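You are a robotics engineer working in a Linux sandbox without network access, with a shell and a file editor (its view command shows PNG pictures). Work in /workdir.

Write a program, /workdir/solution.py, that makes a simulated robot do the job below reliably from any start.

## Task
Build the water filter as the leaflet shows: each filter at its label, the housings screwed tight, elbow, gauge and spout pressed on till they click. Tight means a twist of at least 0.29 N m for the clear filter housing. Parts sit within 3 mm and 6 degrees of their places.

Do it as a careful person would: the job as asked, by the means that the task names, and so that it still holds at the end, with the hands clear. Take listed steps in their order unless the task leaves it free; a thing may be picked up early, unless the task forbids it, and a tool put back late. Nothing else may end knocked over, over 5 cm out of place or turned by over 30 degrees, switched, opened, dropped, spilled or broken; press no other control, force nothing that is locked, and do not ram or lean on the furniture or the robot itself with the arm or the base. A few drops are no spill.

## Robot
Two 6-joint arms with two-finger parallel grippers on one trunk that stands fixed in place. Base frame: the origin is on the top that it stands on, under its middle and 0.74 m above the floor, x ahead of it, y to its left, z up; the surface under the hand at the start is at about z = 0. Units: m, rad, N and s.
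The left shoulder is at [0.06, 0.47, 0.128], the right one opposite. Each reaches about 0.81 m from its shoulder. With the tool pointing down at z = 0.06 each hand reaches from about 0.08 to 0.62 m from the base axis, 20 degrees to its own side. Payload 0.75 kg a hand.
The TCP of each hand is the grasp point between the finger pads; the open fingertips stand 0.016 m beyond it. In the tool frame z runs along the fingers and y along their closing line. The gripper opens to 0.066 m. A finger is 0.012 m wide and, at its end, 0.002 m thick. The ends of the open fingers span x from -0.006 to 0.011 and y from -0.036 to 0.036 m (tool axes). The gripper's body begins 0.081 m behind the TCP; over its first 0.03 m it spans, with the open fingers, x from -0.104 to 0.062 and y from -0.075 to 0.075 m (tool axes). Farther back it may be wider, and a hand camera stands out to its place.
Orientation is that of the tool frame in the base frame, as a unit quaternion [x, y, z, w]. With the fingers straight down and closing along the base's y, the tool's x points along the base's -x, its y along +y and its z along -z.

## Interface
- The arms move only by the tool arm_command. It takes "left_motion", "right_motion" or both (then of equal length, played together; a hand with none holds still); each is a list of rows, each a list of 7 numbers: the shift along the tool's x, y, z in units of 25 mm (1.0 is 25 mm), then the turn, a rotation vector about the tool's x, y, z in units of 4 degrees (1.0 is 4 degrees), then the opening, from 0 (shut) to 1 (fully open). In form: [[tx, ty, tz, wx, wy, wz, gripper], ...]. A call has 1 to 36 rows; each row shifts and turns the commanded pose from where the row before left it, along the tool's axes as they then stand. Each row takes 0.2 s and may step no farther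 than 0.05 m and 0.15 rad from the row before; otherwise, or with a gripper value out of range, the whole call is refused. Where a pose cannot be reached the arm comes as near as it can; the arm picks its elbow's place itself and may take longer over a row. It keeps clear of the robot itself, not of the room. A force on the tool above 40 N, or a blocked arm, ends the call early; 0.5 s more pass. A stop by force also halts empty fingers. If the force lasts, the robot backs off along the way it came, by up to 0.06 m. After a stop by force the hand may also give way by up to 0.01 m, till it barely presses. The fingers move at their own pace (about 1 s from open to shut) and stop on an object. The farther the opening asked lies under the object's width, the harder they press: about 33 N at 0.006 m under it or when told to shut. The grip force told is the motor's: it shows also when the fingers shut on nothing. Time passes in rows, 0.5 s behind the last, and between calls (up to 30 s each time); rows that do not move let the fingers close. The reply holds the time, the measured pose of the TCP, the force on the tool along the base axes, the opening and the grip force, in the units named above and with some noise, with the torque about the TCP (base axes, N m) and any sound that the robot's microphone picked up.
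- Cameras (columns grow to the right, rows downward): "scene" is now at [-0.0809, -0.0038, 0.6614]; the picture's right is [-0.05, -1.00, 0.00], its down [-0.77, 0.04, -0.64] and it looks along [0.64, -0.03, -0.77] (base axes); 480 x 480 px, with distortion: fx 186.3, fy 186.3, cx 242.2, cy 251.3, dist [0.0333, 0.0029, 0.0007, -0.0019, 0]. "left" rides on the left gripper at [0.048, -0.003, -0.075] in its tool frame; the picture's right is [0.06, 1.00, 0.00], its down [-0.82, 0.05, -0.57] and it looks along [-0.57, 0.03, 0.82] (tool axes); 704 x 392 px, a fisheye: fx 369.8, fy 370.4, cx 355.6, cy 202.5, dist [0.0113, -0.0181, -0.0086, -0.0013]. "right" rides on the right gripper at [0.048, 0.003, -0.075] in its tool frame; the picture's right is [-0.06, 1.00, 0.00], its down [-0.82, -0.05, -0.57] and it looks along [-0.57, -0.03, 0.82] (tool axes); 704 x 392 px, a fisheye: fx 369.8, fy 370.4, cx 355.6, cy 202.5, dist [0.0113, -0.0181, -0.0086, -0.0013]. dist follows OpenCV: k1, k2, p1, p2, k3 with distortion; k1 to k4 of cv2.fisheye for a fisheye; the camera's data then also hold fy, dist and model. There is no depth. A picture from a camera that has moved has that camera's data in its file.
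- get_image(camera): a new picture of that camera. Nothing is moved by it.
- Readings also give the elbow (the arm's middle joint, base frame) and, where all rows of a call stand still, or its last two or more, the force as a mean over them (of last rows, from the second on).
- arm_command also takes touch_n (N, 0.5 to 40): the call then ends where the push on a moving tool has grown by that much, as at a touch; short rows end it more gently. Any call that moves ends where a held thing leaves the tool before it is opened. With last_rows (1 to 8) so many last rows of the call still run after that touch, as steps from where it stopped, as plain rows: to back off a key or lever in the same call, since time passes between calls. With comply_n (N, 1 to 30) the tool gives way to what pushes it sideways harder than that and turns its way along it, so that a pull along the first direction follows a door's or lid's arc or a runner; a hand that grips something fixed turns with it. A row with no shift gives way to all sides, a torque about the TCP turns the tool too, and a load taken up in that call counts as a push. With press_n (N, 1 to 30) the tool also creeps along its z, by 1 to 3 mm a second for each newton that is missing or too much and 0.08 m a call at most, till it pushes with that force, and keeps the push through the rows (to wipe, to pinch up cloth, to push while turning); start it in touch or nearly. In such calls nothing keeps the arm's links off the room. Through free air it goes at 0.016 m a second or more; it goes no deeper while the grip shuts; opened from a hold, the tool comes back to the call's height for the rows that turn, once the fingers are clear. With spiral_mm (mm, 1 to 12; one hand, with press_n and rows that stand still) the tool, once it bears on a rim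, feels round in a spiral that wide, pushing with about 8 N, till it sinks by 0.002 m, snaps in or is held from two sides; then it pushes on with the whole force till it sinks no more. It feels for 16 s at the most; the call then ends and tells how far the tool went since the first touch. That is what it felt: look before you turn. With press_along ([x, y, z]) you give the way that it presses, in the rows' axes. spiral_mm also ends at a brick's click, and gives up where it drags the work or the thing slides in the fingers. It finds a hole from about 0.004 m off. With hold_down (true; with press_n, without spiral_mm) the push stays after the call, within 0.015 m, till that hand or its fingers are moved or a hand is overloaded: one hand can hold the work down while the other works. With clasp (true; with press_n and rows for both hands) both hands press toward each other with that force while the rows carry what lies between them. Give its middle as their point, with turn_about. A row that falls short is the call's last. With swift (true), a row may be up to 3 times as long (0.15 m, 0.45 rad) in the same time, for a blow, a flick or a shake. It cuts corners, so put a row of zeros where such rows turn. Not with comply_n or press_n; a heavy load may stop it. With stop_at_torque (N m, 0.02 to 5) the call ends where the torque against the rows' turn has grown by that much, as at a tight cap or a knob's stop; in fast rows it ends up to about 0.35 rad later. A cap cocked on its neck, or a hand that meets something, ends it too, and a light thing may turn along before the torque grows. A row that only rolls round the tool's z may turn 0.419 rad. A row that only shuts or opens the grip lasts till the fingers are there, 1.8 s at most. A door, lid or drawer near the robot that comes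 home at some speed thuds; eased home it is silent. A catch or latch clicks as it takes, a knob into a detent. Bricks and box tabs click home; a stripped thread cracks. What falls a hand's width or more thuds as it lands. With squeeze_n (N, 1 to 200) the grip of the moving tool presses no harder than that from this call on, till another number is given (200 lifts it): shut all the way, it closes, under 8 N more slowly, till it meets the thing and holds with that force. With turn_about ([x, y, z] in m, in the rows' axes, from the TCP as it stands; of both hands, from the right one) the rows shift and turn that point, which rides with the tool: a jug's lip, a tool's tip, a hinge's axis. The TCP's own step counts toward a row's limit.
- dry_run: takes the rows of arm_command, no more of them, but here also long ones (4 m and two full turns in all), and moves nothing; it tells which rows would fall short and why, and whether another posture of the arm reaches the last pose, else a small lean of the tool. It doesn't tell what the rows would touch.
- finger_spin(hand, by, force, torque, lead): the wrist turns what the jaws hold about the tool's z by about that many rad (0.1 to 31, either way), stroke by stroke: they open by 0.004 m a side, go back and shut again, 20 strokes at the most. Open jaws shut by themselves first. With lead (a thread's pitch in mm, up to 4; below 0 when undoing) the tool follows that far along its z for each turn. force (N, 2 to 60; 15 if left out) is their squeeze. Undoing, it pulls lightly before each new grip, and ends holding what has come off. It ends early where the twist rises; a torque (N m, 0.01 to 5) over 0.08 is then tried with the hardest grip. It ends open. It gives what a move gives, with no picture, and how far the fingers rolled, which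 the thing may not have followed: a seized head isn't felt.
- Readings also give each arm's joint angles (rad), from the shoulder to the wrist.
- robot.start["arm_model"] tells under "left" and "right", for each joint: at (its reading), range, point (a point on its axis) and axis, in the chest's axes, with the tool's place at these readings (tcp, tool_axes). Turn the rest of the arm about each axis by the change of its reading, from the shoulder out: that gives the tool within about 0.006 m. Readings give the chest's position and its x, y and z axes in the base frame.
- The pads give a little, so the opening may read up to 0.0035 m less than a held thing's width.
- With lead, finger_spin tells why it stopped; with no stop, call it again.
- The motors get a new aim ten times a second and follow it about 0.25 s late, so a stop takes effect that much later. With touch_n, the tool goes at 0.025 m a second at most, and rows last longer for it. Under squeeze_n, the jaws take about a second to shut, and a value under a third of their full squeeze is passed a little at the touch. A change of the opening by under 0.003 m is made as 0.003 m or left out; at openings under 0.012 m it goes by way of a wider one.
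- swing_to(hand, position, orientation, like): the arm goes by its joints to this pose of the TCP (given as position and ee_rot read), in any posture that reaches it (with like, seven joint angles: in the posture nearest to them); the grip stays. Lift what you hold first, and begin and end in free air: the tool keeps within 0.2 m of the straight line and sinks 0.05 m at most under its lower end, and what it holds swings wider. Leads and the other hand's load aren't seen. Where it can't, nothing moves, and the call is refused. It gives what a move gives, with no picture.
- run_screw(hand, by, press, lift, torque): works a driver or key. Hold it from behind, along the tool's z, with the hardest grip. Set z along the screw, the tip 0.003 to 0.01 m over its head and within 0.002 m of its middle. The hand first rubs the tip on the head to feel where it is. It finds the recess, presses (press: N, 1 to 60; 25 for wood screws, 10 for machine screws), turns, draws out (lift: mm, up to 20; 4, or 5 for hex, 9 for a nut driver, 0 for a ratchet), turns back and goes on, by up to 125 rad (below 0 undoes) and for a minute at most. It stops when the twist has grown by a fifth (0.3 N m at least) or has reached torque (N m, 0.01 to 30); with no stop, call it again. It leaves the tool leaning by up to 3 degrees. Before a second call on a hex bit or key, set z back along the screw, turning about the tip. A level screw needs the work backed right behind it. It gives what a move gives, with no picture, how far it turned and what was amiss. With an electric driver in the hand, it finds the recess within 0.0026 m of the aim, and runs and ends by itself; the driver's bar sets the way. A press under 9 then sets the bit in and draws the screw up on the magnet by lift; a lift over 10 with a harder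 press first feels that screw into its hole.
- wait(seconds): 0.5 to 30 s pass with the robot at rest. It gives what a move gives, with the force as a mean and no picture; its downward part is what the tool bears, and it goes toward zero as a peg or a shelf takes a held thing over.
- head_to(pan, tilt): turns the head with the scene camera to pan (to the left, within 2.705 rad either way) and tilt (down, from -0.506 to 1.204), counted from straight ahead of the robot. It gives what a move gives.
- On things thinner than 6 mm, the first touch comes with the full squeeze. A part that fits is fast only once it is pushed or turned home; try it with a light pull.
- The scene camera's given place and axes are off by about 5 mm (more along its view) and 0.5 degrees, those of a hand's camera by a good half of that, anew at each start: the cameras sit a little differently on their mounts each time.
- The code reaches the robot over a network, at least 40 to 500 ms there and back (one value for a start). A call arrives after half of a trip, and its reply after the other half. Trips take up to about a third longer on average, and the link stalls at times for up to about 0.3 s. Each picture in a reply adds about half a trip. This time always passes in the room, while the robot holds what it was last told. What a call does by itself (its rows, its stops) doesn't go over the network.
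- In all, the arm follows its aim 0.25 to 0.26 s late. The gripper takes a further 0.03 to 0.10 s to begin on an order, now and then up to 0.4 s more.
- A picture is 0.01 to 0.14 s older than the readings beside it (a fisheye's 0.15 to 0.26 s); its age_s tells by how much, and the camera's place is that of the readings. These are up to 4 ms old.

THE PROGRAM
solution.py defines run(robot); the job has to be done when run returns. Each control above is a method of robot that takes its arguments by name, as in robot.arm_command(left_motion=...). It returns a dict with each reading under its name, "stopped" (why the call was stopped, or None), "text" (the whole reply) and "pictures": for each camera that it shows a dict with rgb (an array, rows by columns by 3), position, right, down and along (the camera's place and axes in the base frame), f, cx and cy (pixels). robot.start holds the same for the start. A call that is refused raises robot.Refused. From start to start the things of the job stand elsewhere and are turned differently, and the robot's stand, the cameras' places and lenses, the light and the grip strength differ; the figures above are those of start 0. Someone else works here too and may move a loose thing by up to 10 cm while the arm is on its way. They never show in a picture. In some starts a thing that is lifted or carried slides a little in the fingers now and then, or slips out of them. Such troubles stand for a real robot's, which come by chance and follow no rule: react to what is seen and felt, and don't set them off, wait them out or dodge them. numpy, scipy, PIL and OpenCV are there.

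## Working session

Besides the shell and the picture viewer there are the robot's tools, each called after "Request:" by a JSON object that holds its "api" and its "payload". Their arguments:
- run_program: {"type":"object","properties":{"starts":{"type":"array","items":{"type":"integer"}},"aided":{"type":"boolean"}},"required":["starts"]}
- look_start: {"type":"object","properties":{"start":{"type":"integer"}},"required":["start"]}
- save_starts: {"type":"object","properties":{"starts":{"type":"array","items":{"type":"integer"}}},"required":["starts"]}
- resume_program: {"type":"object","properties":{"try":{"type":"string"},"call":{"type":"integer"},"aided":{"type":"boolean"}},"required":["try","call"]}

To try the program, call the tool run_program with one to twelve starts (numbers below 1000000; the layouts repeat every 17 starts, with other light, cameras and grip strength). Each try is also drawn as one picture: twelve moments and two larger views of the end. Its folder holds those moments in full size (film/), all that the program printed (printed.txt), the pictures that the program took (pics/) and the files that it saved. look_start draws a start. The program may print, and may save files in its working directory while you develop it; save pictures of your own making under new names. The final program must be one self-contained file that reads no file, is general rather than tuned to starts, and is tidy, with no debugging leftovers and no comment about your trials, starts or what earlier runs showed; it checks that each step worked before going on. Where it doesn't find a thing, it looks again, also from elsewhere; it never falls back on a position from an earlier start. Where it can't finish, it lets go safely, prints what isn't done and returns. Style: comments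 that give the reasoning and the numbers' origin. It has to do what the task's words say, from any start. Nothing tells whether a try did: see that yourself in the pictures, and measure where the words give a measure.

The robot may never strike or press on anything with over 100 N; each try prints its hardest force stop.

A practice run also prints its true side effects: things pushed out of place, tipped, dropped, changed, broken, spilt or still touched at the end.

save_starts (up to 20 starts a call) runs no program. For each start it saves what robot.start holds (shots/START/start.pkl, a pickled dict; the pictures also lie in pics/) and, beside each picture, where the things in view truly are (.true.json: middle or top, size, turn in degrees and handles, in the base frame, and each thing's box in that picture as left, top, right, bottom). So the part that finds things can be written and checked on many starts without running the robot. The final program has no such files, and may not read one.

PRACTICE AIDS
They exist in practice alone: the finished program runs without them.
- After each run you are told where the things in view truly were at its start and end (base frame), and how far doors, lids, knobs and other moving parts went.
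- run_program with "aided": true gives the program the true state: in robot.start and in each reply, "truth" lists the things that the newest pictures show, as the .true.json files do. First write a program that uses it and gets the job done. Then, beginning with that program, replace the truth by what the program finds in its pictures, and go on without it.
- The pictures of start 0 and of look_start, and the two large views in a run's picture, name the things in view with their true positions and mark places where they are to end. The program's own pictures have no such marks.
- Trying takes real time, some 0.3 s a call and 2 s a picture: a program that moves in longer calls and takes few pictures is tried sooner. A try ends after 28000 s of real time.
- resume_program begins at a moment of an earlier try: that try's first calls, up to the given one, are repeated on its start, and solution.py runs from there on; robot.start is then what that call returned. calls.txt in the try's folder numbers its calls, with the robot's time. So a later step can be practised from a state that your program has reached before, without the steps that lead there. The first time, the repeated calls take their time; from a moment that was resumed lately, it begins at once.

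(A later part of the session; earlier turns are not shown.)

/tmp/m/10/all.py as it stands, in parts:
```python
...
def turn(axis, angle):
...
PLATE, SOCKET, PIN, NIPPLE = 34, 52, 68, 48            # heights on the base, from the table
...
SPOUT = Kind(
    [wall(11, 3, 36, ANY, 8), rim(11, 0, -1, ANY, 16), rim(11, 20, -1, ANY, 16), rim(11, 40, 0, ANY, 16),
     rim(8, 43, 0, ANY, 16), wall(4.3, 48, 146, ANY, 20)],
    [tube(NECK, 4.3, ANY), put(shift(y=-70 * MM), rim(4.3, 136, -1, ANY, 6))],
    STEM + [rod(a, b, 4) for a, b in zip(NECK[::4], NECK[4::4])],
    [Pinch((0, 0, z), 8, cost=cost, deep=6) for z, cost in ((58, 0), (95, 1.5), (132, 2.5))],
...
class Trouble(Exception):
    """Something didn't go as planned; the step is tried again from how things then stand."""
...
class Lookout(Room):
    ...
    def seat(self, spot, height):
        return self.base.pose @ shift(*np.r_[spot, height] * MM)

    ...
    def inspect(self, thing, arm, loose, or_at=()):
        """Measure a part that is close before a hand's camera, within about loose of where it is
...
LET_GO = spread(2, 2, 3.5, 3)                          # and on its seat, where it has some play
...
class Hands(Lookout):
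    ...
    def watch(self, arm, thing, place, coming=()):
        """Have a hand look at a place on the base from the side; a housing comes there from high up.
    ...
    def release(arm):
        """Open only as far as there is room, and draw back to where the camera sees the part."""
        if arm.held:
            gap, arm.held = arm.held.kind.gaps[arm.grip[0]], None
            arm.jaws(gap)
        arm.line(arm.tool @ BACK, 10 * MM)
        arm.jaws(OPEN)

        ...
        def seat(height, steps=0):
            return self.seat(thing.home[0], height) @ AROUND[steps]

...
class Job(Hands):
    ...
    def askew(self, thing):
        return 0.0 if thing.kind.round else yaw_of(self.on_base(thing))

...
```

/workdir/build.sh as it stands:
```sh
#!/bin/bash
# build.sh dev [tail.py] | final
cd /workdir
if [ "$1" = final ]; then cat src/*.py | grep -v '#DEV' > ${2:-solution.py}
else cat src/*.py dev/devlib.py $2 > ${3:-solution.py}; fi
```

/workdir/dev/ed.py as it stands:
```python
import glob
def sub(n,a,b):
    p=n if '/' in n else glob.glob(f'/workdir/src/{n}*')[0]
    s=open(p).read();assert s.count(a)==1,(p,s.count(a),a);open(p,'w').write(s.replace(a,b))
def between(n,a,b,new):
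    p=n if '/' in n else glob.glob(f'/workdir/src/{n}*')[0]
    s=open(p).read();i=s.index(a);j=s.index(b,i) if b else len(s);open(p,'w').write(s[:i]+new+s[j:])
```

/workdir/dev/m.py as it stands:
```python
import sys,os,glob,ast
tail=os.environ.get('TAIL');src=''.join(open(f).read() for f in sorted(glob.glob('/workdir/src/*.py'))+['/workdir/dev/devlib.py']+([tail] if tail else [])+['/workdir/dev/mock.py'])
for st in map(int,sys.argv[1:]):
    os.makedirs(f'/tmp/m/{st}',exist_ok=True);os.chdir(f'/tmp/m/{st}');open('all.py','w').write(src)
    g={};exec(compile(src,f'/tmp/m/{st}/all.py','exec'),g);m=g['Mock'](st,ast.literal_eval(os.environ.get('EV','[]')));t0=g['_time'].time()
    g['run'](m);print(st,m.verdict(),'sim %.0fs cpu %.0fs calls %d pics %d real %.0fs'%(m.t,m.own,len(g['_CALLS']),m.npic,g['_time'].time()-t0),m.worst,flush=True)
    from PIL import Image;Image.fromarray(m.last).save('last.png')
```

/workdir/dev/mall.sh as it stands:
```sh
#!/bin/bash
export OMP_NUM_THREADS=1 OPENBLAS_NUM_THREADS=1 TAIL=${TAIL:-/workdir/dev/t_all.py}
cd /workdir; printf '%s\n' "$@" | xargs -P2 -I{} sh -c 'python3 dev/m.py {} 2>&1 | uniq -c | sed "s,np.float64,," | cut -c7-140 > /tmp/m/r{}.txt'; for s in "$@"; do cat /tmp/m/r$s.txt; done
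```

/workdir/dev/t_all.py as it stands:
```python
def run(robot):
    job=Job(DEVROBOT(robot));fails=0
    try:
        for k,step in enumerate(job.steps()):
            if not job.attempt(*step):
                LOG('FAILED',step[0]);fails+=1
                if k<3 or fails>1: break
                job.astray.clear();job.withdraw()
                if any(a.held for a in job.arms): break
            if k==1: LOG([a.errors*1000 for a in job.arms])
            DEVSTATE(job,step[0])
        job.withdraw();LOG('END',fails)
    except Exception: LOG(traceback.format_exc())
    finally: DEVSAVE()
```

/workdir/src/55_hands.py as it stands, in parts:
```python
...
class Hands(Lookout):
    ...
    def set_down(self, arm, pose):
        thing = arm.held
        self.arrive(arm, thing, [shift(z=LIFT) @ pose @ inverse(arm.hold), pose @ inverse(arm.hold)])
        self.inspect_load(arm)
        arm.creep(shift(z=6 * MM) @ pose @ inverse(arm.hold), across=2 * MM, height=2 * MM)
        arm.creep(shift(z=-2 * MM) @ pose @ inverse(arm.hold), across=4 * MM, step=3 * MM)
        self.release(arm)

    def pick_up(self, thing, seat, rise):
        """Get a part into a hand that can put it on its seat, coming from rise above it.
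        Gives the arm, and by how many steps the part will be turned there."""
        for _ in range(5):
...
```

```bash
cd /workdir && export OMP_NUM_THREADS=1 OPENBLAS_NUM_THREADS=1 && python3 - <<'E'
exec(open('dev/ed.py').read())
sub('60','''            self.release(arm)
            if fitting.kind is SPOUT:
                self.watch(arm, fitting, fitting.place)
            self.inspect(fitting, arm, LET_GO)
''','''            self.let_go(arm, fitting)
''')
sub('60','''                self.release(arm)
                self.inspect(fitting, arm, LET_GO)
        raise Trouble(f"the {fitting.name} didn't click on straight")
''','''                self.let_go(arm, fitting)
        raise Trouble(f"the {fitting.name} didn't click on straight")

    def let_go(self, arm, fitting):
        self.release(arm)
        if fitting.kind is SPOUT:
            self.watch(arm, fitting, fitting.place)
        seated = self.seat(fitting.home[0], PLATE) @ turn("z", self.askew(fitting))
        self.inspect(fitting, arm, LET_GO, [seated])
''')
E
dev/mall.sh 8 10 && ./build.sh dev dev/t_all.py && rm -rf /tmp/src_020 && cp -r src /tmp/src_020
cat > /tmp/ev.sh <<'E'
cd /workdir
run(){ ev="$1"; shift; echo "== $ev"; EV="$ev" nice -n 19 dev/mall.sh "$@"; }
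run "[('slip','ring',1),('slide','sediment',0.015),('slide','housing',0.022),('slide','spout',0.02)]" 17 18
run "[('slip','ring',0.22),('move','carbon',(0.0,0.07,0),0.25),('slip','elbow',0.3),('slide','gauge',0.006)]" 19 20
run "[('slip','ring',0.13),('slip','housing',0.27),('slip','gauge',0.2),('move','spout',(0,-0.04,0),0.25)]" 21 22
run "[('move','base',(0.03,0.04,0),0.07),('move','housing',(0,-0.06,0),0.25),('slip','resin',0.3)]" 23 24
E
nohup bash /tmp/ev.sh > /tmp/ev.txt 2>&1 &
```

```text
1 8 OK sim 995s cpu 28s calls 601 pics 145 real 43s ((0.0026), 'base')
1 10 OK sim 934s cpu 26s calls 582 pics 146 real 42s ((0.0034), 'base')
```

Request:
{"api": "run_program", "payload": {"starts": [18,19,21,22,24,25,26,27,29,30,31,33], "aided": true}}

```text
start 18: the program ran to its end; ended at 1153 s after 788 calls; force stops 0; side effects: none; picture: runs/020_start18/film.png
truly, at the start (base frame, m): filter base middle [0.343, 0.017, 0.034], turned -69.0 degrees; sealing ring middle [0.288, 0.307, 0.014], turned -90.0 degrees; white sediment filter middle [0.387, -0.282, 0.054], turned -90.0 degrees; sealing ring middle [0.378, 0.307, 0.014], turned -90.0 degrees; black carbon filter middle [0.477, -0.282, 0.054], turned -90.0 degrees; sealing ring middle [0.468, 0.307, 0.014], turned -90.0 degrees; orange resin filter middle [0.326, -0.251, 0.054], turned 155.0 degrees; clear filter housing middle [0.288, 0.403, 0.065], turned -90.0 degrees; clear filter housing middle [0.378, 0.403, 0.065], turned -90.0 degrees; clear filter housing middle [0.468, 0.403, 0.065], turned -90.0 degrees; inlet elbow middle [0.291, -0.373, 0.022], turned -90.0 degrees; pressure gauge middle [0.356, -0.375, 0.022], turned -90.0 degrees; swan neck spout middle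 [0.483, -0.38, 0.098], turned 90.0 degrees; grey tray middle [0.386, -0.33, 0.01], turned -90.0 degrees; water filter leaflet middle [0.591, 0.009, 0.133], turned -90.0 degrees; grey tray middle [0.378, 0.355, 0.007], turned -90.0 degrees
truly, at the end (base frame, m): filter base middle [0.345, 0.018, 0.034], turned -70.0 degrees; sealing ring middle [0.325, 0.107, 0.036], turned -125.0 degrees; white sediment filter middle [0.325, 0.107, 0.102], turned -147.0 degrees; sealing ring middle [0.386, -0.062, 0.036], turned 2.0 degrees; black carbon filter middle [0.356, 0.023, 0.102], turned -41.0 degrees; sealing ring middle [0.356, 0.022, 0.036], turned -26.0 degrees; orange resin filter middle [0.386, -0.062, 0.102], turned 145.0 degrees; clear filter housing middle [0.356, 0.022, 0.099], turned -135.0 degrees; clear filter housing middle [0.325, 0.107, 0.099], turned -164.0 degrees; clear filter housing middle [0.386, -0.062, 0.099], turned -123.0 degrees; inlet elbow middle [0.313, 0.196, 0.052], turned -72.0 degrees; pressure gauge middle [0.268, 0.171, 0.052], turned -70.0 degrees; swan neck spout middle [0.383, -0.148, 0.129], turned -71.0 degrees; grey tray middle [0.377, 0.355, 0.007], turned -90.0 degrees; grey tray middle [0.385, -0.33, 0.01], turned -91.0 degrees; folded teal t-shirt middle [0.183, 0.771, 0.03], turned -89.0 degrees

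start 19: the program ran to its end; ended at 1055 s after 764 calls; force stops 0; side effects: none; picture: runs/020_start19/film.png
truly, at the start (base frame, m): filter base middle [0.295, -0.054, 0.034], turned -13.0 degrees; sealing ring middle [0.254, 0.307, 0.014], turned -94.0 degrees; white sediment filter middle [0.363, -0.263, 0.054], turned 51.0 degrees; sealing ring middle [0.344, 0.3, 0.014], turned -94.0 degrees; black carbon filter middle [0.475, -0.281, 0.054], turned -89.0 degrees; sealing ring middle [0.434, 0.293, 0.014], turned -94.0 degrees; orange resin filter middle [0.283, -0.266, 0.054], turned 48.0 degrees; clear filter housing middle [0.262, 0.402, 0.065], turned -94.0 degrees; clear filter housing middle [0.351, 0.395, 0.065], turned -94.0 degrees; clear filter housing middle [0.441, 0.388, 0.065], turned -94.0 degrees; inlet elbow middle [0.291, -0.376, 0.022], turned -89.0 degrees; pressure gauge middle [0.356, -0.376, 0.022], turned -89.0 degrees; swan neck spout middle [0.483, -0.379, 0.098], turned 91.0 degrees; grey tray middle [0.385, -0.33, 0.01], turned -89.0 degrees; water filter leaflet middle [0.624, 0.016, 0.133], turned -90.0 degrees; grey tray middle [0.348, 0.348, 0.007], turned -94.0 degrees
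truly, at the end (base frame, m): filter base middle [0.295, -0.054, 0.034], turned -13.0 degrees; sealing ring middle [0.209, -0.023, 0.036], turned -16.0 degrees; white sediment filter middle [0.21, -0.022, 0.102], turned 39.0 degrees; sealing ring middle [0.298, -0.043, 0.036], turned 106.0 degrees; black carbon filter middle [0.298, -0.042, 0.102], turned -87.0 degrees; sealing ring middle [0.385, -0.062, 0.036], turned 160.0 degrees; orange resin filter middle [0.386, -0.061, 0.102], turned 5.0 degrees; clear filter housing middle [0.21, -0.023, 0.099], turned -41.0 degrees; clear filter housing middle [0.298, -0.042, 0.099], turned 141.0 degrees; clear filter housing middle [0.385, -0.062, 0.099], turned 47.0 degrees; inlet elbow middle [0.128, 0.014, 0.052], turned -13.0 degrees; pressure gauge middle [0.125, -0.036, 0.052], turned -13.0 degrees; swan neck spout middle [0.439, -0.1, 0.129], turned -50.0 degrees; grey tray middle [0.347, 0.349, 0.007], turned -95.0 degrees; grey tray middle [0.386, -0.335, 0.01], turned -90.0 degrees; folded teal t-shirt middle [0.184, 0.771, 0.03], turned -89.0 degrees
housing 3: the right arm stopped in row 3 (right hand): the held thing left the tool; the commanded pose is now the measured one
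housing 3: the right arm stopped in row 9 (right hand): the held thing left the tool; the commanded pose is now the measured one
elbow: the elbow isn't where it should be
spout: the base isn't where it was

start 21: the program ran to its end; ended at 2824 s after 1768 calls; force stops 0; side effects: none; picture: runs/020_start21/film.png
truly, at the start (base frame, m): filter base middle [0.285, 0.022, 0.034], turned -141.0 degrees; sealing ring middle [0.285, 0.311, 0.014], turned -91.0 degrees; white sediment filter middle [0.399, -0.303, 0.054], turned -94.0 degrees; sealing ring middle [0.375, 0.31, 0.014], turned -91.0 degrees; black carbon filter middle [0.468, -0.267, 0.054], turned -90.0 degrees; sealing ring middle [0.465, 0.308, 0.014], turned -91.0 degrees; orange resin filter middle [0.278, -0.297, 0.054], turned 93.0 degrees; clear filter housing middle [0.286, 0.407, 0.065], turned -91.0 degrees; clear filter housing middle [0.376, 0.406, 0.065], turned -91.0 degrees; clear filter housing middle [0.466, 0.404, 0.065], turned -91.0 degrees; inlet elbow middle [0.283, -0.359, 0.022], turned -90.0 degrees; pressure gauge middle [0.348, -0.36, 0.022], turned -90.0 degrees; swan neck spout middle [0.476, -0.365, 0.098], turned 90.0 degrees; grey tray middle [0.376, 0.358, 0.007], turned -91.0 degrees; grey tray middle [0.378, -0.315, 0.01], turned -90.0 degrees; water filter leaflet middle [0.623, 0.015, 0.133], turned -90.0 degrees
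truly, at the end (base frame, m): filter base middle [0.284, 0.031, 0.034], turned -139.0 degrees; sealing ring middle [0.224, -0.037, 0.036], turned -156.0 degrees; white sediment filter middle [0.36, 0.08, 0.102], turned -8.0 degrees; sealing ring middle [0.36, 0.08, 0.036], turned -4.0 degrees; black carbon filter middle [0.292, 0.021, 0.102], turned 164.0 degrees; sealing ring middle [0.291, 0.022, 0.036], turned -77.0 degrees; orange resin filter middle [0.224, -0.038, 0.102], turned 104.0 degrees; clear filter housing middle [0.36, 0.08, 0.099], turned -133.0 degrees; clear filter housing middle [0.292, 0.021, 0.099], turned -134.0 degrees; clear filter housing middle [0.224, -0.038, 0.099], turned 48.0 degrees; inlet elbow middle [0.439, 0.124, 0.052], turned -144.0 degrees; pressure gauge middle [0.399, 0.157, 0.052], turned -139.0 degrees; swan neck spout middle [0.267, -0.068, 0.048], turned 17.0 degrees; grey tray middle [0.376, 0.357, 0.007], turned -91.0 degrees; folded teal t-shirt middle [0.183, 0.771, 0.03], turned -89.0 degrees; folded teal t-shirt middle [0.189, 0.777, 0.01], turned -91.0 degrees
ring 2: the ring doesn't lie flat round its socket
ring 2: the ring doesn't lie flat round its socket
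ring 2: the ring doesn't lie flat round its socket
ring 2: the ring doesn't lie flat round its socket
ring 2: the ring doesn't lie flat round its socket
ring 2: the ring doesn't lie flat round its socket
ring 2: the left arm stopped in row 3 (left hand): the held thing left the tool; the commanded pose is now the measured one
filter 2: the filter doesn't sit on its pin
filter 2: the filter doesn't sit on its pin
filter 2: the filter doesn't sit on its pin
elbow: the left arm stopped in row 2 (left hand): the arm was blocked; the commanded pose is now the measured one
elbow: the fingers didn't close on the elbow
elbow: the elbow isn't where it should be
elbow: the fingers didn't close on the elbow
elbow: no way to carry the elbow
elbow: no way to carry the elbow
elbow: no way to carry the elbow
elbow: no way to carry the elbow
spout: the spout isn't where it should be
spout: the spout wasn't found
spout: the spout isn't where it should be
spout: the spout wasn't found
spout: the base isn't where it was
spout: the spout isn't where it should be
spout: the spout wasn't found
spout: the spout isn't where it should be

start 22: the program ran to its end; ended at 1250 s after 685 calls; force stops 0; side effects: none; picture: runs/020_start22/film.png
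truly, at the start (base frame, m): filter base middle [0.272, 0.011, 0.034], turned -44.0 degrees; sealing ring middle [0.235, 0.31, 0.014], turned -90.0 degrees; white sediment filter middle [0.313, -0.246, 0.054], turned -73.0 degrees; sealing ring middle [0.325, 0.309, 0.014], turned -90.0 degrees; black carbon filter middle [0.418, -0.267, 0.054], turned -90.0 degrees; sealing ring middle [0.415, 0.309, 0.014], turned -90.0 degrees; orange resin filter middle [0.265, -0.302, 0.054], turned 178.0 degrees; clear filter housing middle [0.235, 0.406, 0.065], turned -90.0 degrees; clear filter housing middle [0.325, 0.405, 0.065], turned -90.0 degrees; clear filter housing middle [0.415, 0.405, 0.065], turned -90.0 degrees; inlet elbow middle [0.233, -0.359, 0.022], turned -90.0 degrees; pressure gauge middle [0.298, -0.36, 0.022], turned -90.0 degrees; swan neck spout middle [0.425, -0.365, 0.098], turned 90.0 degrees; grey tray middle [0.328, -0.315, 0.01], turned -90.0 degrees; water filter leaflet middle [0.58, 0.023, 0.133], turned -90.0 degrees; grey tray middle [0.325, 0.357, 0.007], turned -90.0 degrees
truly, at the end (base frame, m): filter base middle [0.272, 0.011, 0.034], turned -44.0 degrees; sealing ring middle [0.281, 0.021, 0.036], turned -91.0 degrees; white sediment filter middle [0.217, 0.083, 0.102], turned 93.0 degrees; sealing ring middle [0.217, 0.082, 0.036], turned -124.0 degrees; black carbon filter middle [0.28, 0.019, 0.102], turned -165.0 degrees; sealing ring middle [0.345, -0.043, 0.036], turned -1.0 degrees; orange resin filter middle [0.344, -0.042, 0.102], turned 119.0 degrees; clear filter housing middle [0.28, 0.02, 0.099], turned -174.0 degrees; clear filter housing middle [0.216, 0.083, 0.099], turned -159.0 degrees; clear filter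 housing middle [0.345, -0.043, 0.099], turned 130.0 degrees; inlet elbow middle [0.166, 0.157, 0.052], turned -43.0 degrees; pressure gauge middle [0.137, 0.116, 0.052], turned -44.0 degrees; swan neck spout middle [0.379, -0.122, 0.129], turned -46.0 degrees; grey tray middle [0.325, 0.358, 0.007], turned -90.0 degrees; grey tray middle [0.327, -0.315, 0.01], turned -90.0 degrees; folded teal t-shirt middle [0.134, 0.771, 0.03], turned -89.0 degrees
elbow: the fingers didn't close on the elbow
elbow: the fingers didn't close on the elbow

start 24: the program ran to its end; ended at 1368 s after 839 calls; force stops 0; side effects: none; picture: runs/020_start24/film.png
truly, at the start (base frame, m): filter base middle [0.295, -0.066, 0.034], turned 11.0 degrees; sealing ring middle [0.269, 0.302, 0.014], turned -91.0 degrees; white sediment filter middle [0.369, -0.291, 0.054], turned -87.0 degrees; sealing ring middle [0.359, 0.3, 0.014], turned -91.0 degrees; black carbon filter middle [0.459, -0.286, 0.054], turned -87.0 degrees; sealing ring middle [0.449, 0.299, 0.014], turned -91.0 degrees; orange resin filter middle [0.303, -0.306, 0.054], turned -16.0 degrees; clear filter housing middle [0.27, 0.398, 0.065], turned -91.0 degrees; clear filter housing middle [0.36, 0.396, 0.065], turned -91.0 degrees; clear filter housing middle [0.45, 0.395, 0.065], turned -91.0 degrees; inlet elbow middle [0.279, -0.388, 0.022], turned -87.0 degrees; pressure gauge middle [0.344, -0.386, 0.022], turned -87.0 degrees; swan neck spout middle [0.472, -0.383, 0.098], turned 93.0 degrees; grey tray middle [0.372, -0.339, 0.01], turned -87.0 degrees; grey tray middle [0.36, 0.348, 0.007], turned -91.0 degrees; water filter leaflet middle [0.63, 0.01, 0.133], turned -90.0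 degrees
truly, at the end (base frame, m): filter base middle [0.295, -0.066, 0.034], turned 11.0 degrees; sealing ring middle [0.293, -0.053, 0.036], turned 128.0 degrees; white sediment filter middle [0.205, -0.072, 0.102], turned -45.0 degrees; sealing ring middle [0.382, -0.036, 0.036], turned 173.0 degrees; black carbon filter middle [0.293, -0.054, 0.102], turned -76.0 degrees; sealing ring middle [0.205, -0.071, 0.036], turned 85.0 degrees; orange resin filter middle [0.382, -0.037, 0.102], turned 25.0 degrees; clear filter housing middle [0.381, -0.037, 0.099], turned 32.0 degrees; clear filter housing middle [0.205, -0.071, 0.099], turned 94.0 degrees; clear filter housing middle [0.293, -0.054, 0.099], turned 151.0 degrees; inlet elbow middle [0.115, -0.07, 0.052], turned 11.0 degrees; pressure gauge middle [0.132, -0.118, 0.052], turned 11.0 degrees; swan neck spout middle [0.472, -0.052, 0.129], turned 22.0 degrees; grey tray middle [0.362, 0.347, 0.007], turned -91.0 degrees; grey tray middle [0.37, -0.34, 0.01], turned -87.0 degrees; folded teal t-shirt middle [0.183, 0.771, 0.03], turned -89.0 degrees
ring 2: the fingers met something on their way to the ring
ring 2: the fingers met something on their way to the ring
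ring 2: the fingers met something on their way to the ring
spout: the base isn't where it was
spout: the base isn't where it was
spout: the base isn't where it was

start 25: the program ran to its end; ended at 1190 s after 863 calls; force stops 0; side effects: none; picture: runs/020_start25/film.png
truly, at the start (base frame, m): filter base middle [0.281, 0.106, 0.034], turned 34.0 degrees; sealing ring middle [0.283, 0.354, 0.014], turned -89.0 degrees; white sediment filter middle [0.368, -0.265, 0.054], turned 88.0 degrees; sealing ring middle [0.373, 0.356, 0.014], turned -89.0 degrees; black carbon filter middle [0.46, -0.241, 0.054], turned -92.0 degrees; sealing ring middle [0.463, 0.357, 0.014], turned -89.0 degrees; orange resin filter middle [0.318, -0.228, 0.054], turned -2.0 degrees; clear filter housing middle [0.281, 0.45, 0.065], turned -89.0 degrees; clear filter housing middle [0.371, 0.452, 0.065], turned -89.0 degrees; clear filter housing middle [0.461, 0.453, 0.065], turned -89.0 degrees; inlet elbow middle [0.272, -0.325, 0.022], turned -92.0 degrees; pressure gauge middle [0.336, -0.329, 0.022], turned -92.0 degrees; swan neck spout middle [0.464, -0.339, 0.098], turned 88.0 degrees; grey tray middle [0.372, 0.404, 0.007], turned -89.0 degrees; grey tray middle [0.368, -0.285, 0.01], turned -92.0 degrees; water filter leaflet middle [0.624, 0.049, 0.133], turned -91.0 degrees
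truly, at the end (base frame, m): filter base middle [0.281, 0.106, 0.034], turned 34.0 degrees; white sediment filter middle [0.2, 0.065, 0.102], turned -163.0 degrees; black carbon filter middle [0.275, 0.116, 0.102], turned -27.0 degrees; sealing ring middle [0.349, 0.166, 0.036], turned -70.0 degrees; orange resin filter middle [0.349, 0.167, 0.102], turned -103.0 degrees; clear filter housing middle [0.2, 0.066, 0.099], turned -138.0 degrees; clear filter housing middle [0.349, 0.166, 0.099], turned -167.0 degrees; clear filter housing middle [0.275, 0.116, 0.099], turned 176.0 degrees; inlet elbow middle [0.118, 0.03, 0.053], turned 45.0 degrees; pressure gauge middle [0.152, -0.006, 0.052], turned 34.0 degrees; swan neck spout middle [0.432, 0.184, 0.129], turned 32.0 degrees; grey tray middle [0.373, 0.405, 0.007], turned -89.0 degrees; grey tray middle [0.366, -0.286, 0.01], turned -93.0 degrees
elbow: the fingers didn't close on the elbow
elbow: the fingers didn't close on the elbow
elbow: no way to carry the elbow
elbow: no way to carry the elbow
elbow: no way to carry the elbow
elbow: no way to carry the elbow
elbow: no way to carry the elbow
elbow: no way to carry the elbow
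spout: the spout caught on an edge
spout: the spout caught on an edge
spout: the base isn't where it was

start 26: the program ran to its end; ended at 1128 s after 813 calls; force stops 0; side effects: none; picture: runs/020_start26/film.png
truly, at the start (base frame, m): filter base middle [0.264, 0.016, 0.034], turned 73.0 degrees; sealing ring middle [0.238, 0.307, 0.014], turned -90.0 degrees; white sediment filter middle [0.3, -0.32, 0.054], turned -152.0 degrees; sealing ring middle [0.328, 0.307, 0.014], turned -90.0 degrees; black carbon filter middle [0.42, -0.275, 0.054], turned -86.0 degrees; sealing ring middle [0.418, 0.307, 0.014], turned -90.0 degrees; orange resin filter middle [0.251, -0.275, 0.054], turned -120.0 degrees; clear filter housing middle [0.238, 0.403, 0.065], turned -90.0 degrees; clear filter housing middle [0.328, 0.403, 0.065], turned -90.0 degrees; clear filter housing middle [0.418, 0.403, 0.065], turned -90.0 degrees; inlet elbow middle [0.242, -0.38, 0.022], turned -86.0 degrees; pressure gauge middle [0.307, -0.376, 0.022], turned -86.0 degrees; swan neck spout middle [0.434, -0.372, 0.098], turned 94.0 degrees; grey tray middle [0.333, -0.329, 0.01], turned -86.0 degrees; grey tray middle [0.328, 0.355, 0.007], turned -90.0 degrees; water filter leaflet middle [0.582, 0.047, 0.133], turned -91.0 degrees
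truly, at the end (base frame, m): filter base middle [0.263, 0.017, 0.034], turned 73.0 degrees; sealing ring middle [0.252, 0.02, 0.036], turned 3.0 degrees; white sediment filter middle [0.225, -0.065, 0.102], turned -169.0 degrees; sealing ring middle [0.226, -0.066, 0.036], turned -23.0 degrees; black carbon filter middle [0.252, 0.021, 0.102], turned -27.0 degrees; sealing ring middle [0.278, 0.107, 0.036], turned -62.0 degrees; orange resin filter middle [0.278, 0.106, 0.102], turned 132.0 degrees; clear filter housing middle [0.252, 0.02, 0.099], turned 170.0 degrees; clear filter housing middle [0.225, -0.066, 0.099], turned -116.0 degrees; clear filter housing middle [0.278, 0.106, 0.099], turned 114.0 degrees; inlet elbow middle [0.183, -0.145, 0.052], turned 74.0 degrees; pressure gauge middle [0.233, -0.152, 0.052], turned 73.0 degrees; swan neck spout middle [0.332, 0.173, 0.129], turned 71.0 degrees; grey tray middle [0.328, 0.357, 0.007], turned -90.0 degrees; grey tray middle [0.333, -0.329, 0.01], turned -86.0 degrees; folded teal t-shirt middle [0.134, 0.771, 0.03], turned -89.0 degrees
spout: the base isn't where it was

start 27: the program ran to its end; ended at 1332 s after 835 calls; force stops 0; side effects: none; picture: runs/020_start27/film.png
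truly, at the start (base frame, m): filter base middle [0.324, 0.012, 0.034], turned 133.0 degrees; sealing ring middle [0.282, 0.306, 0.014], turned -91.0 degrees; white sediment filter middle [0.33, -0.303, 0.054], turned 3.0 degrees; sealing ring middle [0.372, 0.305, 0.014], turned -91.0 degrees; black carbon filter middle [0.453, -0.273, 0.054], turned -92.0 degrees; sealing ring middle [0.462, 0.303, 0.014], turned -91.0 degrees; orange resin filter middle [0.276, -0.236, 0.054], turned -168.0 degrees; clear filter housing middle [0.283, 0.402, 0.065], turned -91.0 degrees; clear filter housing middle [0.373, 0.4, 0.065], turned -91.0 degrees; clear filter housing middle [0.463, 0.399, 0.065], turned -91.0 degrees; inlet elbow middle [0.264, -0.357, 0.022], turned -92.0 degrees; pressure gauge middle [0.329, -0.361, 0.022], turned -92.0 degrees; swan neck spout middle [0.456, -0.371, 0.098], turned 88.0 degrees; grey tray middle [0.361, -0.317, 0.01], turned -92.0 degrees; water filter leaflet middle [0.623, 0.015, 0.133], turned -90.0 degrees; grey tray middle [0.373, 0.353, 0.007], turned -91.0 degrees
truly, at the end (base frame, m): filter base middle [0.323, 0.01, 0.034], turned 132.0 degrees; sealing ring middle [0.315, 0.002, 0.036], turned 57.0 degrees; white sediment filter middle [0.374, -0.065, 0.102], turned 30.0 degrees; sealing ring middle [0.375, -0.065, 0.036], turned 64.0 degrees; black carbon filter middle [0.314, 0.002, 0.102], turned -6.0 degrees; sealing ring middle [0.254, 0.067, 0.036], turned 138.0 degrees; orange resin filter middle [0.253, 0.068, 0.102], turned 100.0 degrees; clear filter housing middle [0.314, 0.002, 0.099], turned -146.0 degrees; clear filter housing middle [0.375, -0.065, 0.099], turned -101.0 degrees; clear filter housing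 middle [0.253, 0.068, 0.099], turned 94.0 degrees; inlet elbow middle [0.421, -0.142, 0.052], turned 130.0 degrees; pressure gauge middle [0.452, -0.102, 0.052], turned 133.0 degrees; swan neck spout middle [0.223, 0.15, 0.129], turned 134.0 degrees; grey tray middle [0.374, 0.355, 0.007], turned -91.0 degrees; grey tray middle [0.357, -0.318, 0.01], turned -93.0 degrees; folded teal t-shirt middle [0.184, 0.771, 0.03], turned -89.0 degrees

start 29: the program ran to its end; ended at 719 s after 604 calls; force stops 0; side effects: none; picture: runs/020_start29/film.png
truly, at the start (base frame, m): filter base middle [0.288, 0.008, 0.034], turned 157.0 degrees; sealing ring middle [0.245, 0.257, 0.014], turned -101.0 degrees; white sediment filter middle [0.396, -0.34, 0.054], turned 142.0 degrees; sealing ring middle [0.333, 0.24, 0.014], turned -101.0 degrees; black carbon filter middle [0.472, -0.326, 0.054], turned -91.0 degrees; sealing ring middle [0.422, 0.224, 0.014], turned -101.0 degrees; orange resin filter middle [0.319, -0.319, 0.054], turned -27.0 degrees; clear filter housing middle [0.263, 0.352, 0.065], turned -101.0 degrees; clear filter housing middle [0.351, 0.335, 0.065], turned -101.0 degrees; clear filter housing middle [0.44, 0.318, 0.065], turned -101.0 degrees; inlet elbow middle [0.285, -0.415, 0.022], turned -91.0 degrees; pressure gauge middle [0.35, -0.417, 0.022], turned -91.0 degrees; swan neck spout middle [0.477, -0.424, 0.098], turned 89.0 degrees; grey tray middle [0.381, -0.372, 0.01], turned -91.0 degrees; grey tray middle [0.342, 0.288, 0.007], turned -101.0 degrees; water filter leaflet middle [0.626, -0.011, 0.133], turned -89.0 degrees
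truly, at the end (base frame, m): filter base middle [0.287, 0.008, 0.034], turned 157.0 degrees; sealing ring middle [0.288, 0.01, 0.054], turned 34.0 degrees; white sediment filter middle [0.366, -0.037, 0.102], turned 60.0 degrees; sealing ring middle [0.365, -0.039, 0.036], turned 15.0 degrees; black carbon filter middle [0.286, 0.004, 0.105], turned 33.0 degrees; sealing ring middle [0.209, 0.031, 0.048], turned 125.0 degrees; orange resin filter middle [0.319, -0.319, 0.054], turned -27.0 degrees; clear filter housing middle [0.264, 0.355, 0.065], turned -101.0 degrees; clear filter housing middle [0.353, 0.337, 0.065], turned -101.0 degrees; clear filter housing middle [0.441, 0.32, 0.065], turned -101.0 degrees; inlet elbow middle [0.285, -0.415, 0.022], turned -91.0 degrees; pressure gauge middle [0.35, -0.417, 0.022], turned -91.0 degrees; swan neck spout middle [0.477, -0.424, 0.098], turned 89.0 degrees; grey tray middle [0.381, -0.372, 0.01], turned -91.0 degrees; grey tray middle [0.343, 0.29, 0.007], turned -101.0 degrees; folded teal t-shirt middle [0.184, 0.721, 0.03], turned -89.0 degrees
ring 3: the ring doesn't lie flat round its socket
ring 3: no way to carry the ring
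ring 3: no way to carry the ring
ring 3: no way to carry the ring
ring 3: no way to carry the ring
ring 3: no way to carry the ring
ring 3: no way to carry the ring
ring 3: no way to carry the ring
filter 2: the filter doesn't sit on its pin
filter 2: the filter doesn't sit on its pin
filter 2: the filter doesn't sit on its pin
filter 2: the filter doesn't sit on its pin
filter 2: the filter doesn't sit on its pin
filter 2: the filter doesn't sit on its pin
filter 2: the filter doesn't sit on its pin
filter 2: the filter doesn't sit on its pin

start 30: the program ran to its end; ended at 2085 s after 1325 calls; force stops 0; side effects: none; picture: runs/020_start30/film.png
truly, at the start (base frame, m): filter base middle [0.344, 0.023, 0.034], turned -90.0 degrees; sealing ring middle [0.238, 0.305, 0.014], turned -87.0 degrees; white sediment filter middle [0.351, -0.282, 0.054], turned -62.0 degrees; sealing ring middle [0.328, 0.31, 0.014], turned -87.0 degrees; black carbon filter middle [0.409, -0.285, 0.054], turned -96.0 degrees; sealing ring middle [0.418, 0.314, 0.014], turned -87.0 degrees; orange resin filter middle [0.23, -0.267, 0.054], turned -96.0 degrees; clear filter housing middle [0.234, 0.401, 0.065], turned -87.0 degrees; clear filter housing middle [0.324, 0.406, 0.065], turned -87.0 degrees; clear filter housing middle [0.414, 0.41, 0.065], turned -87.0 degrees; inlet elbow middle [0.215, -0.358, 0.022], turned -96.0 degrees; pressure gauge middle [0.28, -0.366, 0.022], turned -96.0 degrees; swan neck spout middle [0.406, -0.384, 0.098], turned 84.0 degrees; grey tray middle [0.314, -0.324, 0.01], turned -96.0 degrees; grey tray middle [0.326, 0.358, 0.007], turned -87.0 degrees; water filter leaflet middle [0.583, 0.009, 0.133],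 turned -90.0 degrees
truly, at the end (base frame, m): filter base middle [0.344, 0.023, 0.034], turned -90.0 degrees; sealing ring middle [0.357, 0.112, 0.036], turned -101.0 degrees; white sediment filter middle [0.356, 0.112, 0.102], turned 29.0 degrees; sealing ring middle [0.356, 0.023, 0.036], turned 34.0 degrees; black carbon filter middle [0.356, 0.023, 0.102], turned -131.0 degrees; sealing ring middle [0.356, -0.067, 0.036], turned -180.0 degrees; orange resin filter middle [0.355, -0.067, 0.102], turned -51.0 degrees; clear filter housing middle [0.356, 0.022, 0.099], turned -21.0 degrees; clear filter housing middle [0.356, 0.112, 0.099], turned -67.0 degrees; clear filter housing middle [0.355, -0.068, 0.099], turned 143.0 degrees; inlet elbow middle [0.375, 0.2, 0.052], turned -91.0 degrees; pressure gauge middle [0.325, 0.193, 0.052], turned -89.0 degrees; swan neck spout middle [0.323, -0.147, 0.129], turned -90.0 degrees; grey tray middle [0.326, 0.361, 0.007], turned -88.0 degrees; grey tray middle [0.314, -0.324, 0.01], turned -96.0 degrees; folded teal t-shirt middle [0.134, 0.771, 0.03], turned -89.0 degrees
filter 2: the filter doesn't sit on its pin
filter 2: the filter doesn't sit on its pin
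filter 2: the filter doesn't sit on its pin
filter 2: the filter doesn't sit on its pin
filter 2: the filter doesn't sit on its pin
filter 2: the filter doesn't sit on its pin
filter 2: the filter doesn't sit on its pin
filter 2: the filter doesn't sit on its pin
housing 2: the housing caught on an edge
housing 2: the housing caught on an edge
housing 2: no clear way for the left arm
housing 2: the housing caught on an edge

start 31: the program ran to its end; ended at 1687 s after 1111 calls; force stops 1, the hardest at 47 N; side effects: none; picture: runs/020_start31/film.png
truly, at the start (base frame, m): filter base middle [0.349, 0.025, 0.034], turned -92.0 degrees; sealing ring middle [0.288, 0.307, 0.014], turned -90.0 degrees; white sediment filter middle [0.379, -0.301, 0.054], turned -90.0 degrees; sealing ring middle [0.378, 0.307, 0.014], turned -90.0 degrees; black carbon filter middle [0.447, -0.276, 0.054], turned -86.0 degrees; sealing ring middle [0.468, 0.307, 0.014], turned -90.0 degrees; orange resin filter middle [0.274, -0.271, 0.054], turned 148.0 degrees; clear filter housing middle [0.288, 0.403, 0.065], turned -90.0 degrees; clear filter housing middle [0.378, 0.403, 0.065], turned -90.0 degrees; clear filter housing middle [0.468, 0.403, 0.065], turned -90.0 degrees; inlet elbow middle [0.269, -0.382, 0.022], turned -86.0 degrees; pressure gauge middle [0.334, -0.378, 0.022], turned -86.0 degrees; swan neck spout middle [0.461, -0.373, 0.098], turned 94.0 degrees; grey tray middle [0.36, -0.331, 0.01], turned -86.0 degrees; grey tray middle [0.378, 0.355, 0.007], turned -90.0 degrees; water filter leaflet middle [0.603, 0.011, 0.133], turned -89.0 degrees
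truly, at the end (base frame, m): filter base middle [0.347, 0.028, 0.034], turned -92.0 degrees; sealing ring middle [0.362, 0.117, 0.036], turned -93.0 degrees; white sediment filter middle [0.363, 0.117, 0.102], turned 42.0 degrees; sealing ring middle [0.359, 0.027, 0.036], turned -34.0 degrees; black carbon filter middle [0.359, 0.028, 0.102], turned -94.0 degrees; sealing ring middle [0.356, -0.062, 0.036], turned 59.0 degrees; orange resin filter middle [0.356, -0.063, 0.102], turned 161.0 degrees; clear filter housing middle [0.359, 0.027, 0.099], turned -141.0 degrees; clear filter housing middle [0.363, 0.117, 0.099], turned -147.0 degrees; clear filter housing middle [0.356, -0.063, 0.099], turned 22.0 degrees; inlet elbow middle [0.384, 0.204, 0.052], turned -91.0 degrees; pressure gauge middle [0.334, 0.198, 0.052], turned -93.0 degrees; swan neck spout middle [0.32, -0.141, 0.129], turned -92.0 degrees; grey tray middle [0.378, 0.355, 0.007], turned -90.0 degrees; grey tray middle [0.359, -0.332, 0.01], turned -86.0 degrees; folded teal t-shirt middle [0.184, 0.771, 0.03], turned -89.0 degrees
ring 2: the ring doesn't lie flat round its socket
filter 2: the filter doesn't sit on its pin
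filter 2: the filter doesn't sit on its pin
filter 2: the filter doesn't sit on its pin
filter 2: the filter doesn't sit on its pin
filter 2: the filter doesn't sit on its pin
filter 2: the filter doesn't sit on its pin
housing 2: the left arm stopped in row 7 (left hand): the force on the tool passed its limit at 47 N (the readings are from after the stop); the commanded pose is now the measured one
elbow: the fingers didn't close on the elbow

start 33: the program ran to its end; ended at 1231 s after 794 calls; force stops 0; side effects: none; picture: runs/020_start33/film.png
truly, at the start (base frame, m): filter base middle [0.287, 0.018, 0.034], turned -28.0 degrees; sealing ring middle [0.254, 0.301, 0.014], turned -95.0 degrees; white sediment filter middle [0.339, -0.311, 0.054], turned -7.0 degrees; sealing ring middle [0.343, 0.292, 0.014], turned -95.0 degrees; black carbon filter middle [0.463, -0.277, 0.054], turned -85.0 degrees; sealing ring middle [0.433, 0.284, 0.014], turned -95.0 degrees; orange resin filter middle [0.292, -0.192, 0.05], turned -137.0 degrees; clear filter housing middle [0.263, 0.396, 0.065], turned -95.0 degrees; clear filter housing middle [0.352, 0.388, 0.065], turned -95.0 degrees; clear filter housing middle [0.442, 0.379, 0.065], turned -95.0 degrees; inlet elbow middle [0.286, -0.385, 0.022], turned -85.0 degrees; pressure gauge middle [0.351, -0.38, 0.022], turned -85.0 degrees; swan neck spout middle [0.479, -0.374, 0.098], turned 95.0 degrees; grey tray middle [0.348, 0.34, 0.007], turned -95.0 degrees; water filter leaflet middle [0.618, 0.021, 0.133], turned -89.0 degrees; grey tray middle [0.377, -0.333, 0.01], turned -85.0 degrees
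truly, at the end (base frame, m): filter base middle [0.287, 0.016, 0.034], turned -29.0 degrees; sealing ring middle [0.372, -0.017, 0.036], turned 26.0 degrees; white sediment filter middle [0.213, 0.069, 0.102], turned 40.0 degrees; sealing ring middle [0.213, 0.069, 0.036], turned -140.0 degrees; black carbon filter middle [0.292, 0.026, 0.102], turned -39.0 degrees; sealing ring middle [0.293, 0.027, 0.036], turned -126.0 degrees; orange resin filter middle [0.372, -0.016, 0.102], turned -135.0 degrees; clear filter housing middle [0.292, 0.026, 0.099], turned -145.0 degrees; clear filter housing middle [0.213, 0.07, 0.099], turned -130.0 degrees; clear filter housing middle [0.371, -0.017, 0.099], turned -69.0 degrees; inlet elbow middle [0.145, 0.128, 0.052], turned -28.0 degrees; pressure gauge middle [0.128, 0.08, 0.052], turned -29.0 degrees; swan neck spout middle [0.422, -0.081, 0.129], turned -36.0 degrees; grey tray middle [0.348, 0.345, 0.007], turned -95.0 degrees; grey tray middle [0.377, -0.333, 0.01], turned -85.0 degrees; folded teal t-shirt middle [0.184, 0.771, 0.03], turned -89.0 degrees
housing 3: the left arm stopped in row 5 (left hand): the held thing left the tool; the commanded pose is now the measured one
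```

```bash
cd /workdir; cat /tmp/ev.txt | cut -c1-110; cat dev/step.sh; dev/step.sh 020_21 "STEP ring 2 0" "STEP ring 2 1" "creep\|register\|face" 120 | head -40
```

```text
== [('slip','ring',1),('slide','sediment',0.015),('slide','housing',0.022),('slide','spout',0.02)]
1 ring 1: the left arm the held thing left the tool
1 17 OK sim 1054s cpu 30s calls 643 pics 159 real 47s ((0.0019), 'base')
1 ring 1: the left arm the held thing left the tool
1 18 OK sim 1092s cpu 30s calls 652 pics 157 real 47s ((0.0027), 'base')
== [('slip','ring',0.22),('move','carbon',(0.0,0.07,0),0.25),('slip','elbow',0.3),('slide','gauge',0.006)]
1 ring 1: the left arm the held thing left the tool
1 elbow: the right arm the held thing left the tool
2 spout: the base isn't where it was
1 19 OK sim 1183s cpu 35s calls 719 pics 173 real 55s ((0.0034), 'base')
1 ring 1: the left arm the held thing left the tool
1 ring 1: the ring wasn't found
1 ring 1: the ring isn't where it should be
1 ring 1: the ring wasn't found
1 ring 1: the ring isn't where it should be
1 ring 1: the ring wasn't found
1 ring 1: the ring isn't where it should be
1 ring 1: the ring wasn't found
1 elbow: the right arm the held thing left the tool
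7 elbow: no way to turn the elbow
1 20 BAD ['ring', 'elbow', 'gauge', 'spout'] sim 1160s cpu 41s calls 658 pics 174 real 60s ((0.0035), 'base')
== [('slip','ring',0.13),('slip','housing',0.27),('slip','gauge',0.2),('move','spout',(0,-0.04,0),0.25)]
1 ring 1: the left arm the held thing left the tool
1 housing 1: the left arm the held thing left the tool
1 gauge: the right arm the held thing left the tool
1 21 OK sim 1155s cpu 34s calls 677 pics 160 real 53s ((0.0012), 'housing')
1 ring 1: the left arm the held thing left the tool
1 housing 1: the left arm the held thing left the tool
1 gauge: the right arm the held thing left the tool
1 22 OK sim 1174s cpu 37s calls 705 pics 168 real 56s ((0.003), 'base')
== [('move','base',(0.03,0.04,0),0.07),('move','housing',(0,-0.06,0),0.25),('slip','resin',0.3)]
1 ring 2: the base isn't where it was
1 filter 1: the filter doesn't sit on its pin
1 filter 3: the right arm the held thing left the tool
1 23 OK sim 1142s cpu 34s calls 680 pics 163 real 53s ((0.0019), 'base')
1 ring 2: the base isn't where it was
1 filter 3: the right arm the held thing left the tool
8 spout: the base isn't where it was
1 24 BAD ['spout'] sim 1195s cpu 36s calls 727 pics 172 real 57s ((0.003), 'base')
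#!/bin/bash
# step.sh run_start from to [exclude] [width]
sed -n "/$2/,/$3/p" /workdir/runs/${1%_*}_start${1#*_}/out.txt | grep -v "${4:-zzz}" | sed 's/  */ /g; s/\[ /[/g; s/ \]/]/g' | cut -c1-${5:-130}
[100 195s] STEP ring 2 0
[100 195s] plan ring left grip 6 12 turn 10 [4.9 inf]
[102 199s] inspect 1 ring 0.84 at [461.1 309.1 11.5] lean 0.3 ERR [-1.4 -0.9 -0.5]
[107 207s] ease [460.2 283.4 26.5] sup 4.5
[108 208s] ease [460.2 283.4 26.7] sup 1.4
[109 209s] gripped gap 4.6 33.0 [4.3 -2.6 0.2]
[114 218s] inspect 2 onbase ring 0.88 at [2.8 -5.6 98.7] lean 1.3 ERR [-0.1 -0.3 0.7] tilt 1
[120 225s] inspect 2 onbase ring 0.92 at [0.5 0.1 69.6] lean 0.3 ERR [-0.3 -0.1 0.6] tilt 1
[120 225s] station 71 miss [-0.3 -0.4 -1.4]
[136 244s] inspect 2 onbase ring 0.85 at [5.3 0.3 52.5] lean 1.0 ERR [-0.6 0.3 0.5] tilt 1
[136 244s] station 54 miss [-3.9 -3.6 -1.5]
[144 254s] inspect 2 onbase ring 0.80 at [1.2 0.7 55.9] lean 1.8 ERR [-0.3 -0.2 -0.1] tilt 3
[144 254s] station 54 miss [-0.5 -1.3 1.9]
[158 270s] inspect 2 onbase ring 0.83 at [-3.3 2.4 53.5] lean 0.7 ERR [-0.4 0.5 -0.5] tilt 1
[158 270s] station 54 miss [4.1 0.2 -0.5]
[164 277s] inspect 2 onbase ring 0.85 at [1.7 -0.6 46.1] lean 25.1 ERR [-0.7 0.5 0.1] tilt 25
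[164 277s] check ring [1.7 -0.6 12.1] lean 25.1
[164 277s] reach over ring right 0 17
[168 286s] inspect 2 onbase ring 0.89 at [1.7 -0.8 45.8] lean 25.2 ERR [-0.7 0.3 -0.2] tilt 25
[179 302s] ease [292.2 20.4 54.7] sup 7.2
[180 303s] ease [292.2 20.5 55.] sup 3.5
[185 307s] inspect 2 onbase ring 0.85 at [1.7 -0.7 45.8] lean 25.1 ERR [-0.7 0.4 -0.2] tilt 25
[185 307s] check ring [1.7 -0.7 11.8] lean 25.1
[185 307s] reach over ring right 0 17
[189 312s] inspect 2 onbase ring 0.84 at [1.8 -0.7 45.7] lean 24.9 ERR [-0.6 0.4 -0.3] tilt 25
[204 332s] ease [291.9 22.2 54.8] sup 3.1
[209 337s] inspect 2 onbase ring 0.85 at [1.7 -1.1 45.9] lean 25.0 ERR [-0.7 0. -0.1] tilt 25
[209 337s] check ring [1.7 -1.1 11.9] lean 25.0
[209 337s] reach over ring right 0 16
[213 343s] inspect 2 onbase ring 0.78 at [1.6 -1. 46.] lean 25.2 ERR [-0.8 0.1 -0.] tilt 25
[229 364s] ease [292. 21.8 55.] sup 3.6
[234 369s] inspect 2 onbase ring 0.84 at [0.4 -0.4 44.9] lean 22.0 ERR [-0.6 0.8 -0.1] tilt 22
[234 369s] check ring [0.4 -0.4 10.9] lean 22.0
[234 369s] reach over ring right 0 16
[238 374s] inspect 2 onbase ring 0.83 at [0.4 -0.4 44.9] lean 22.2 ERR [-0.6 0.9 -0.1] tilt 22
[249 389s] ease [293.1 22.3 54.8] sup 9.3
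[250 391s] ease [293.1 22.4 55.] sup 0.9
[255 395s] inspect 2 onbase ring 0.84 at [0.5 -0.5 44.8] lean 22.5 ERR [-0.5 0.7 -0.2] tilt 23
[255 395s] check ring [0.5 -0.5 10.8] lean 22.5
[255 395s] TROUBLE the ring doesn't lie flat round its socket
```

```bash
cd /workdir && cat dev/replay.py dev/pre3.py dev/v1.py
```

```text
# replay.py run start : runs that try's own program on its recorded replies, dumps the state before each inspect
import sys,os,pickle,glob,copy,numpy as np
from PIL import Image
n,st=sys.argv[1],int(sys.argv[2]);d=f'/workdir/runs/{n}_start{st}';C=pickle.load(open(d+'/calls.pkl','rb'))
F=sorted((f for f in glob.glob(d+'/pics/*.png') if not f.split('/')[-1].startswith('000')),key=lambda f:int(f.split('/')[-1].split('_')[0]));P=[i for i,c in enumerate(C) if c[0]=='get_image']
class Rob:
    class Refused(Exception): pass
    start=C[0][2];i=0
    def __getattr__(s,name):
        def f(**a):
            s.i+=1;c=C[s.i];assert c[0]==name,(s.i,name)
            if isinstance(c[2],str): raise s.Refused(c[2])
            r=copy.deepcopy(c[2])
            if name=='get_image': r['pictures'][a['camera']]['rgb']=np.array(Image.open(F[P.index(s.i)]))[...,:3]
            return r
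        return f
os.makedirs(f'/tmp/rp/{n}_{st}',exist_ok=True);os.chdir(f'/tmp/rp/{n}_{st}');g={};exec(compile(open(d+'/solution.py').read(),d+'/solution.py','exec'),g);D=[];rob=Rob();old=g['Lookout'].inspect
def inspect(s,thing,arm,loose,*a,**k):
    T=s.things;e=dict(i=rob.i,thing=T.index(thing),arm=s.arms.index(arm),loose=loose,poses=[t.pose for t in T],mounted=[T.index(t) for t in s.mounted],edges=s.base.kind.edges,
        arms=[(x.errors,T.index(x.held) if x.held else None,x.hold,x.grip) for x in s.arms],caller=sys._getframe(1).f_code.co_name,name=thing.name,alt=list(a[0]) if a else []);D.append(e)
    try: return old(s,thing,arm,loose,*a,**k)
    finally: e['result']=thing.pose,s.base.pose;e['j']=rob.i
g['Lookout'].inspect=inspect;g['print']=lambda *a,**k:print(*a,**k) if 'file' in k else None
g['run'](rob);pickle.dump(D,open(d+'/inspects.pkl','wb'));print(n,st,len(D),rob.i,len(C)-1)
exec(open('/workdir/dev/pre2.py').read());np.set_printoptions(precision=1)
_S=[]
def SEEN(msg,thing,share=None,base=None): _S.append((msg,share))
def cases(r): return pickle.load(open(r.d+'/inspects.pkl','rb'))
def setup(r,e):
    w=r.w;T=w.things
    for c in r.C[1:e['i']+1]:
        if isinstance(c[2],dict): w.link.state.update(c[2])
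    for t,p in zip(T,e['poses']): t.pose=p
    w.mounted={T[k] for k in e['mounted']};BASE.edges=np.vstack([BASE0,e['edges'][len(BASE0):]])
    for a,(E,h,H,g) in zip(w.arms,e['arms']): a.errors,a.held,a.hold,a.grip=E,None if h is None else T[h],H,g
    def get(camera):
        i=[i for i in range(e['i']+1,e['j']+1) if r.C[i][0]=='get_image' and r.C[i][1]['camera']==camera][0];rep=copy.deepcopy(r.C[i][2]);rep['pictures'][camera]['rgb']=r.rgb(i);return rep
    r.r.get_image=get
    for a in w.arms: a.sees=lambda p:e['j']-e['i']>1
    return w,T[e['thing']],w.arms[e['arm']]
def true_base(r,i):
    """the true base, its yaw refined from where the seated parts end"""
    B=lambda i:[t for t in map(truth_thing,r.C[i][2].get('truth',[])) if t and t.kind is BASE]
    if not hasattr(r,'fix'):
        seen={}
        for c in r.C[-60:]:
            for t in map(truth_thing,c[2].get('truth',[])):
                if t: seen[t.name,tuple((t.place[:2]/0.04).round())]=t
        b=[t for t in seen.values() if t.kind is BASE][-1].pose;A=[[1,0,0],[0,1,0],[0,0,57]];y=[0,0,0];P=np.array(SOCKETS+NIPPLES)
        for t in seen.values():
            p=(inverse(b)@t.pose)[:3,3]/MM;k=norm(p[:2]-P).argmin()
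            if t.kind in(HOUSING,ELBOW,GAUGE) and norm(p[:2]-P[k])<3 and p[2]<39: A+=[[1,0,-P[k,1]],[0,1,P[k,0]]];y+=list(p[:2]-P[k])
        x=np.linalg.lstsq(np.array(A,float),np.array(y),rcond=None)[0];r.fix=b,b@shift(*x[:2]*MM)@turn('z',x[2])
    b=B(i)
    if not b: return None
    return r.fix[1] if norm(b[0].place-r.fix[0][:3,3])<0.0015 else b[0].pose
def error(r,e,pose,base,kind):
    ts=[t for t in map(truth_thing,r.C[e['i']+1][2]['truth']) if t and t.kind is kind];G=r.G;tb=true_base(r,e['i']+1)
    if not ts: return np.full(4,np.nan),None
    if tb is not None and distance(np.r_[pose[:2,3],0.034],Thing('',BASE,base).solids())<0.005: G=base@inverse(tb)
    t=min(ts,key=lambda t:norm((G@t.pose-pose)[:3,3]));tp=G@t.pose
    return np.r_[(pose-tp)[:3,3]@base[:3,:3]/MM,0 if kind.round else wrap(yaw_of(pose)-yaw_of(tp))/DEG],(tp,t.tilt)
BASE0=BASE.edges
def runs(*ns): return [Run(n,int(d.split('start')[1].split('/')[0])) for n in ns for d in sorted(glob.glob(f'/workdir/runs/{n}_start*/inspects.pkl'))]
exec(open('/workdir/dev/pre2.py').read())
r=Run(sys.argv[1],int(sys.argv[2]));ids=[int(a) for a in sys.argv[3:]]
print([(i,r.C[i][1]['camera'][0]) for i in r.pics if min(abs(i-j) for j in ids)<6])
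ims=[]
for i in ids:
    i=max(p for p in r.pics if p<=i);im=np.ascontiguousarray(r.rgb(i)[::-1,::-1,:3]);cv2.putText(im,'%d %s'%(i,r.C[i][1]['camera']),(5,20),0,0.6,(255,255,0),2);ims.append(im)
sheet(ims,2)
```

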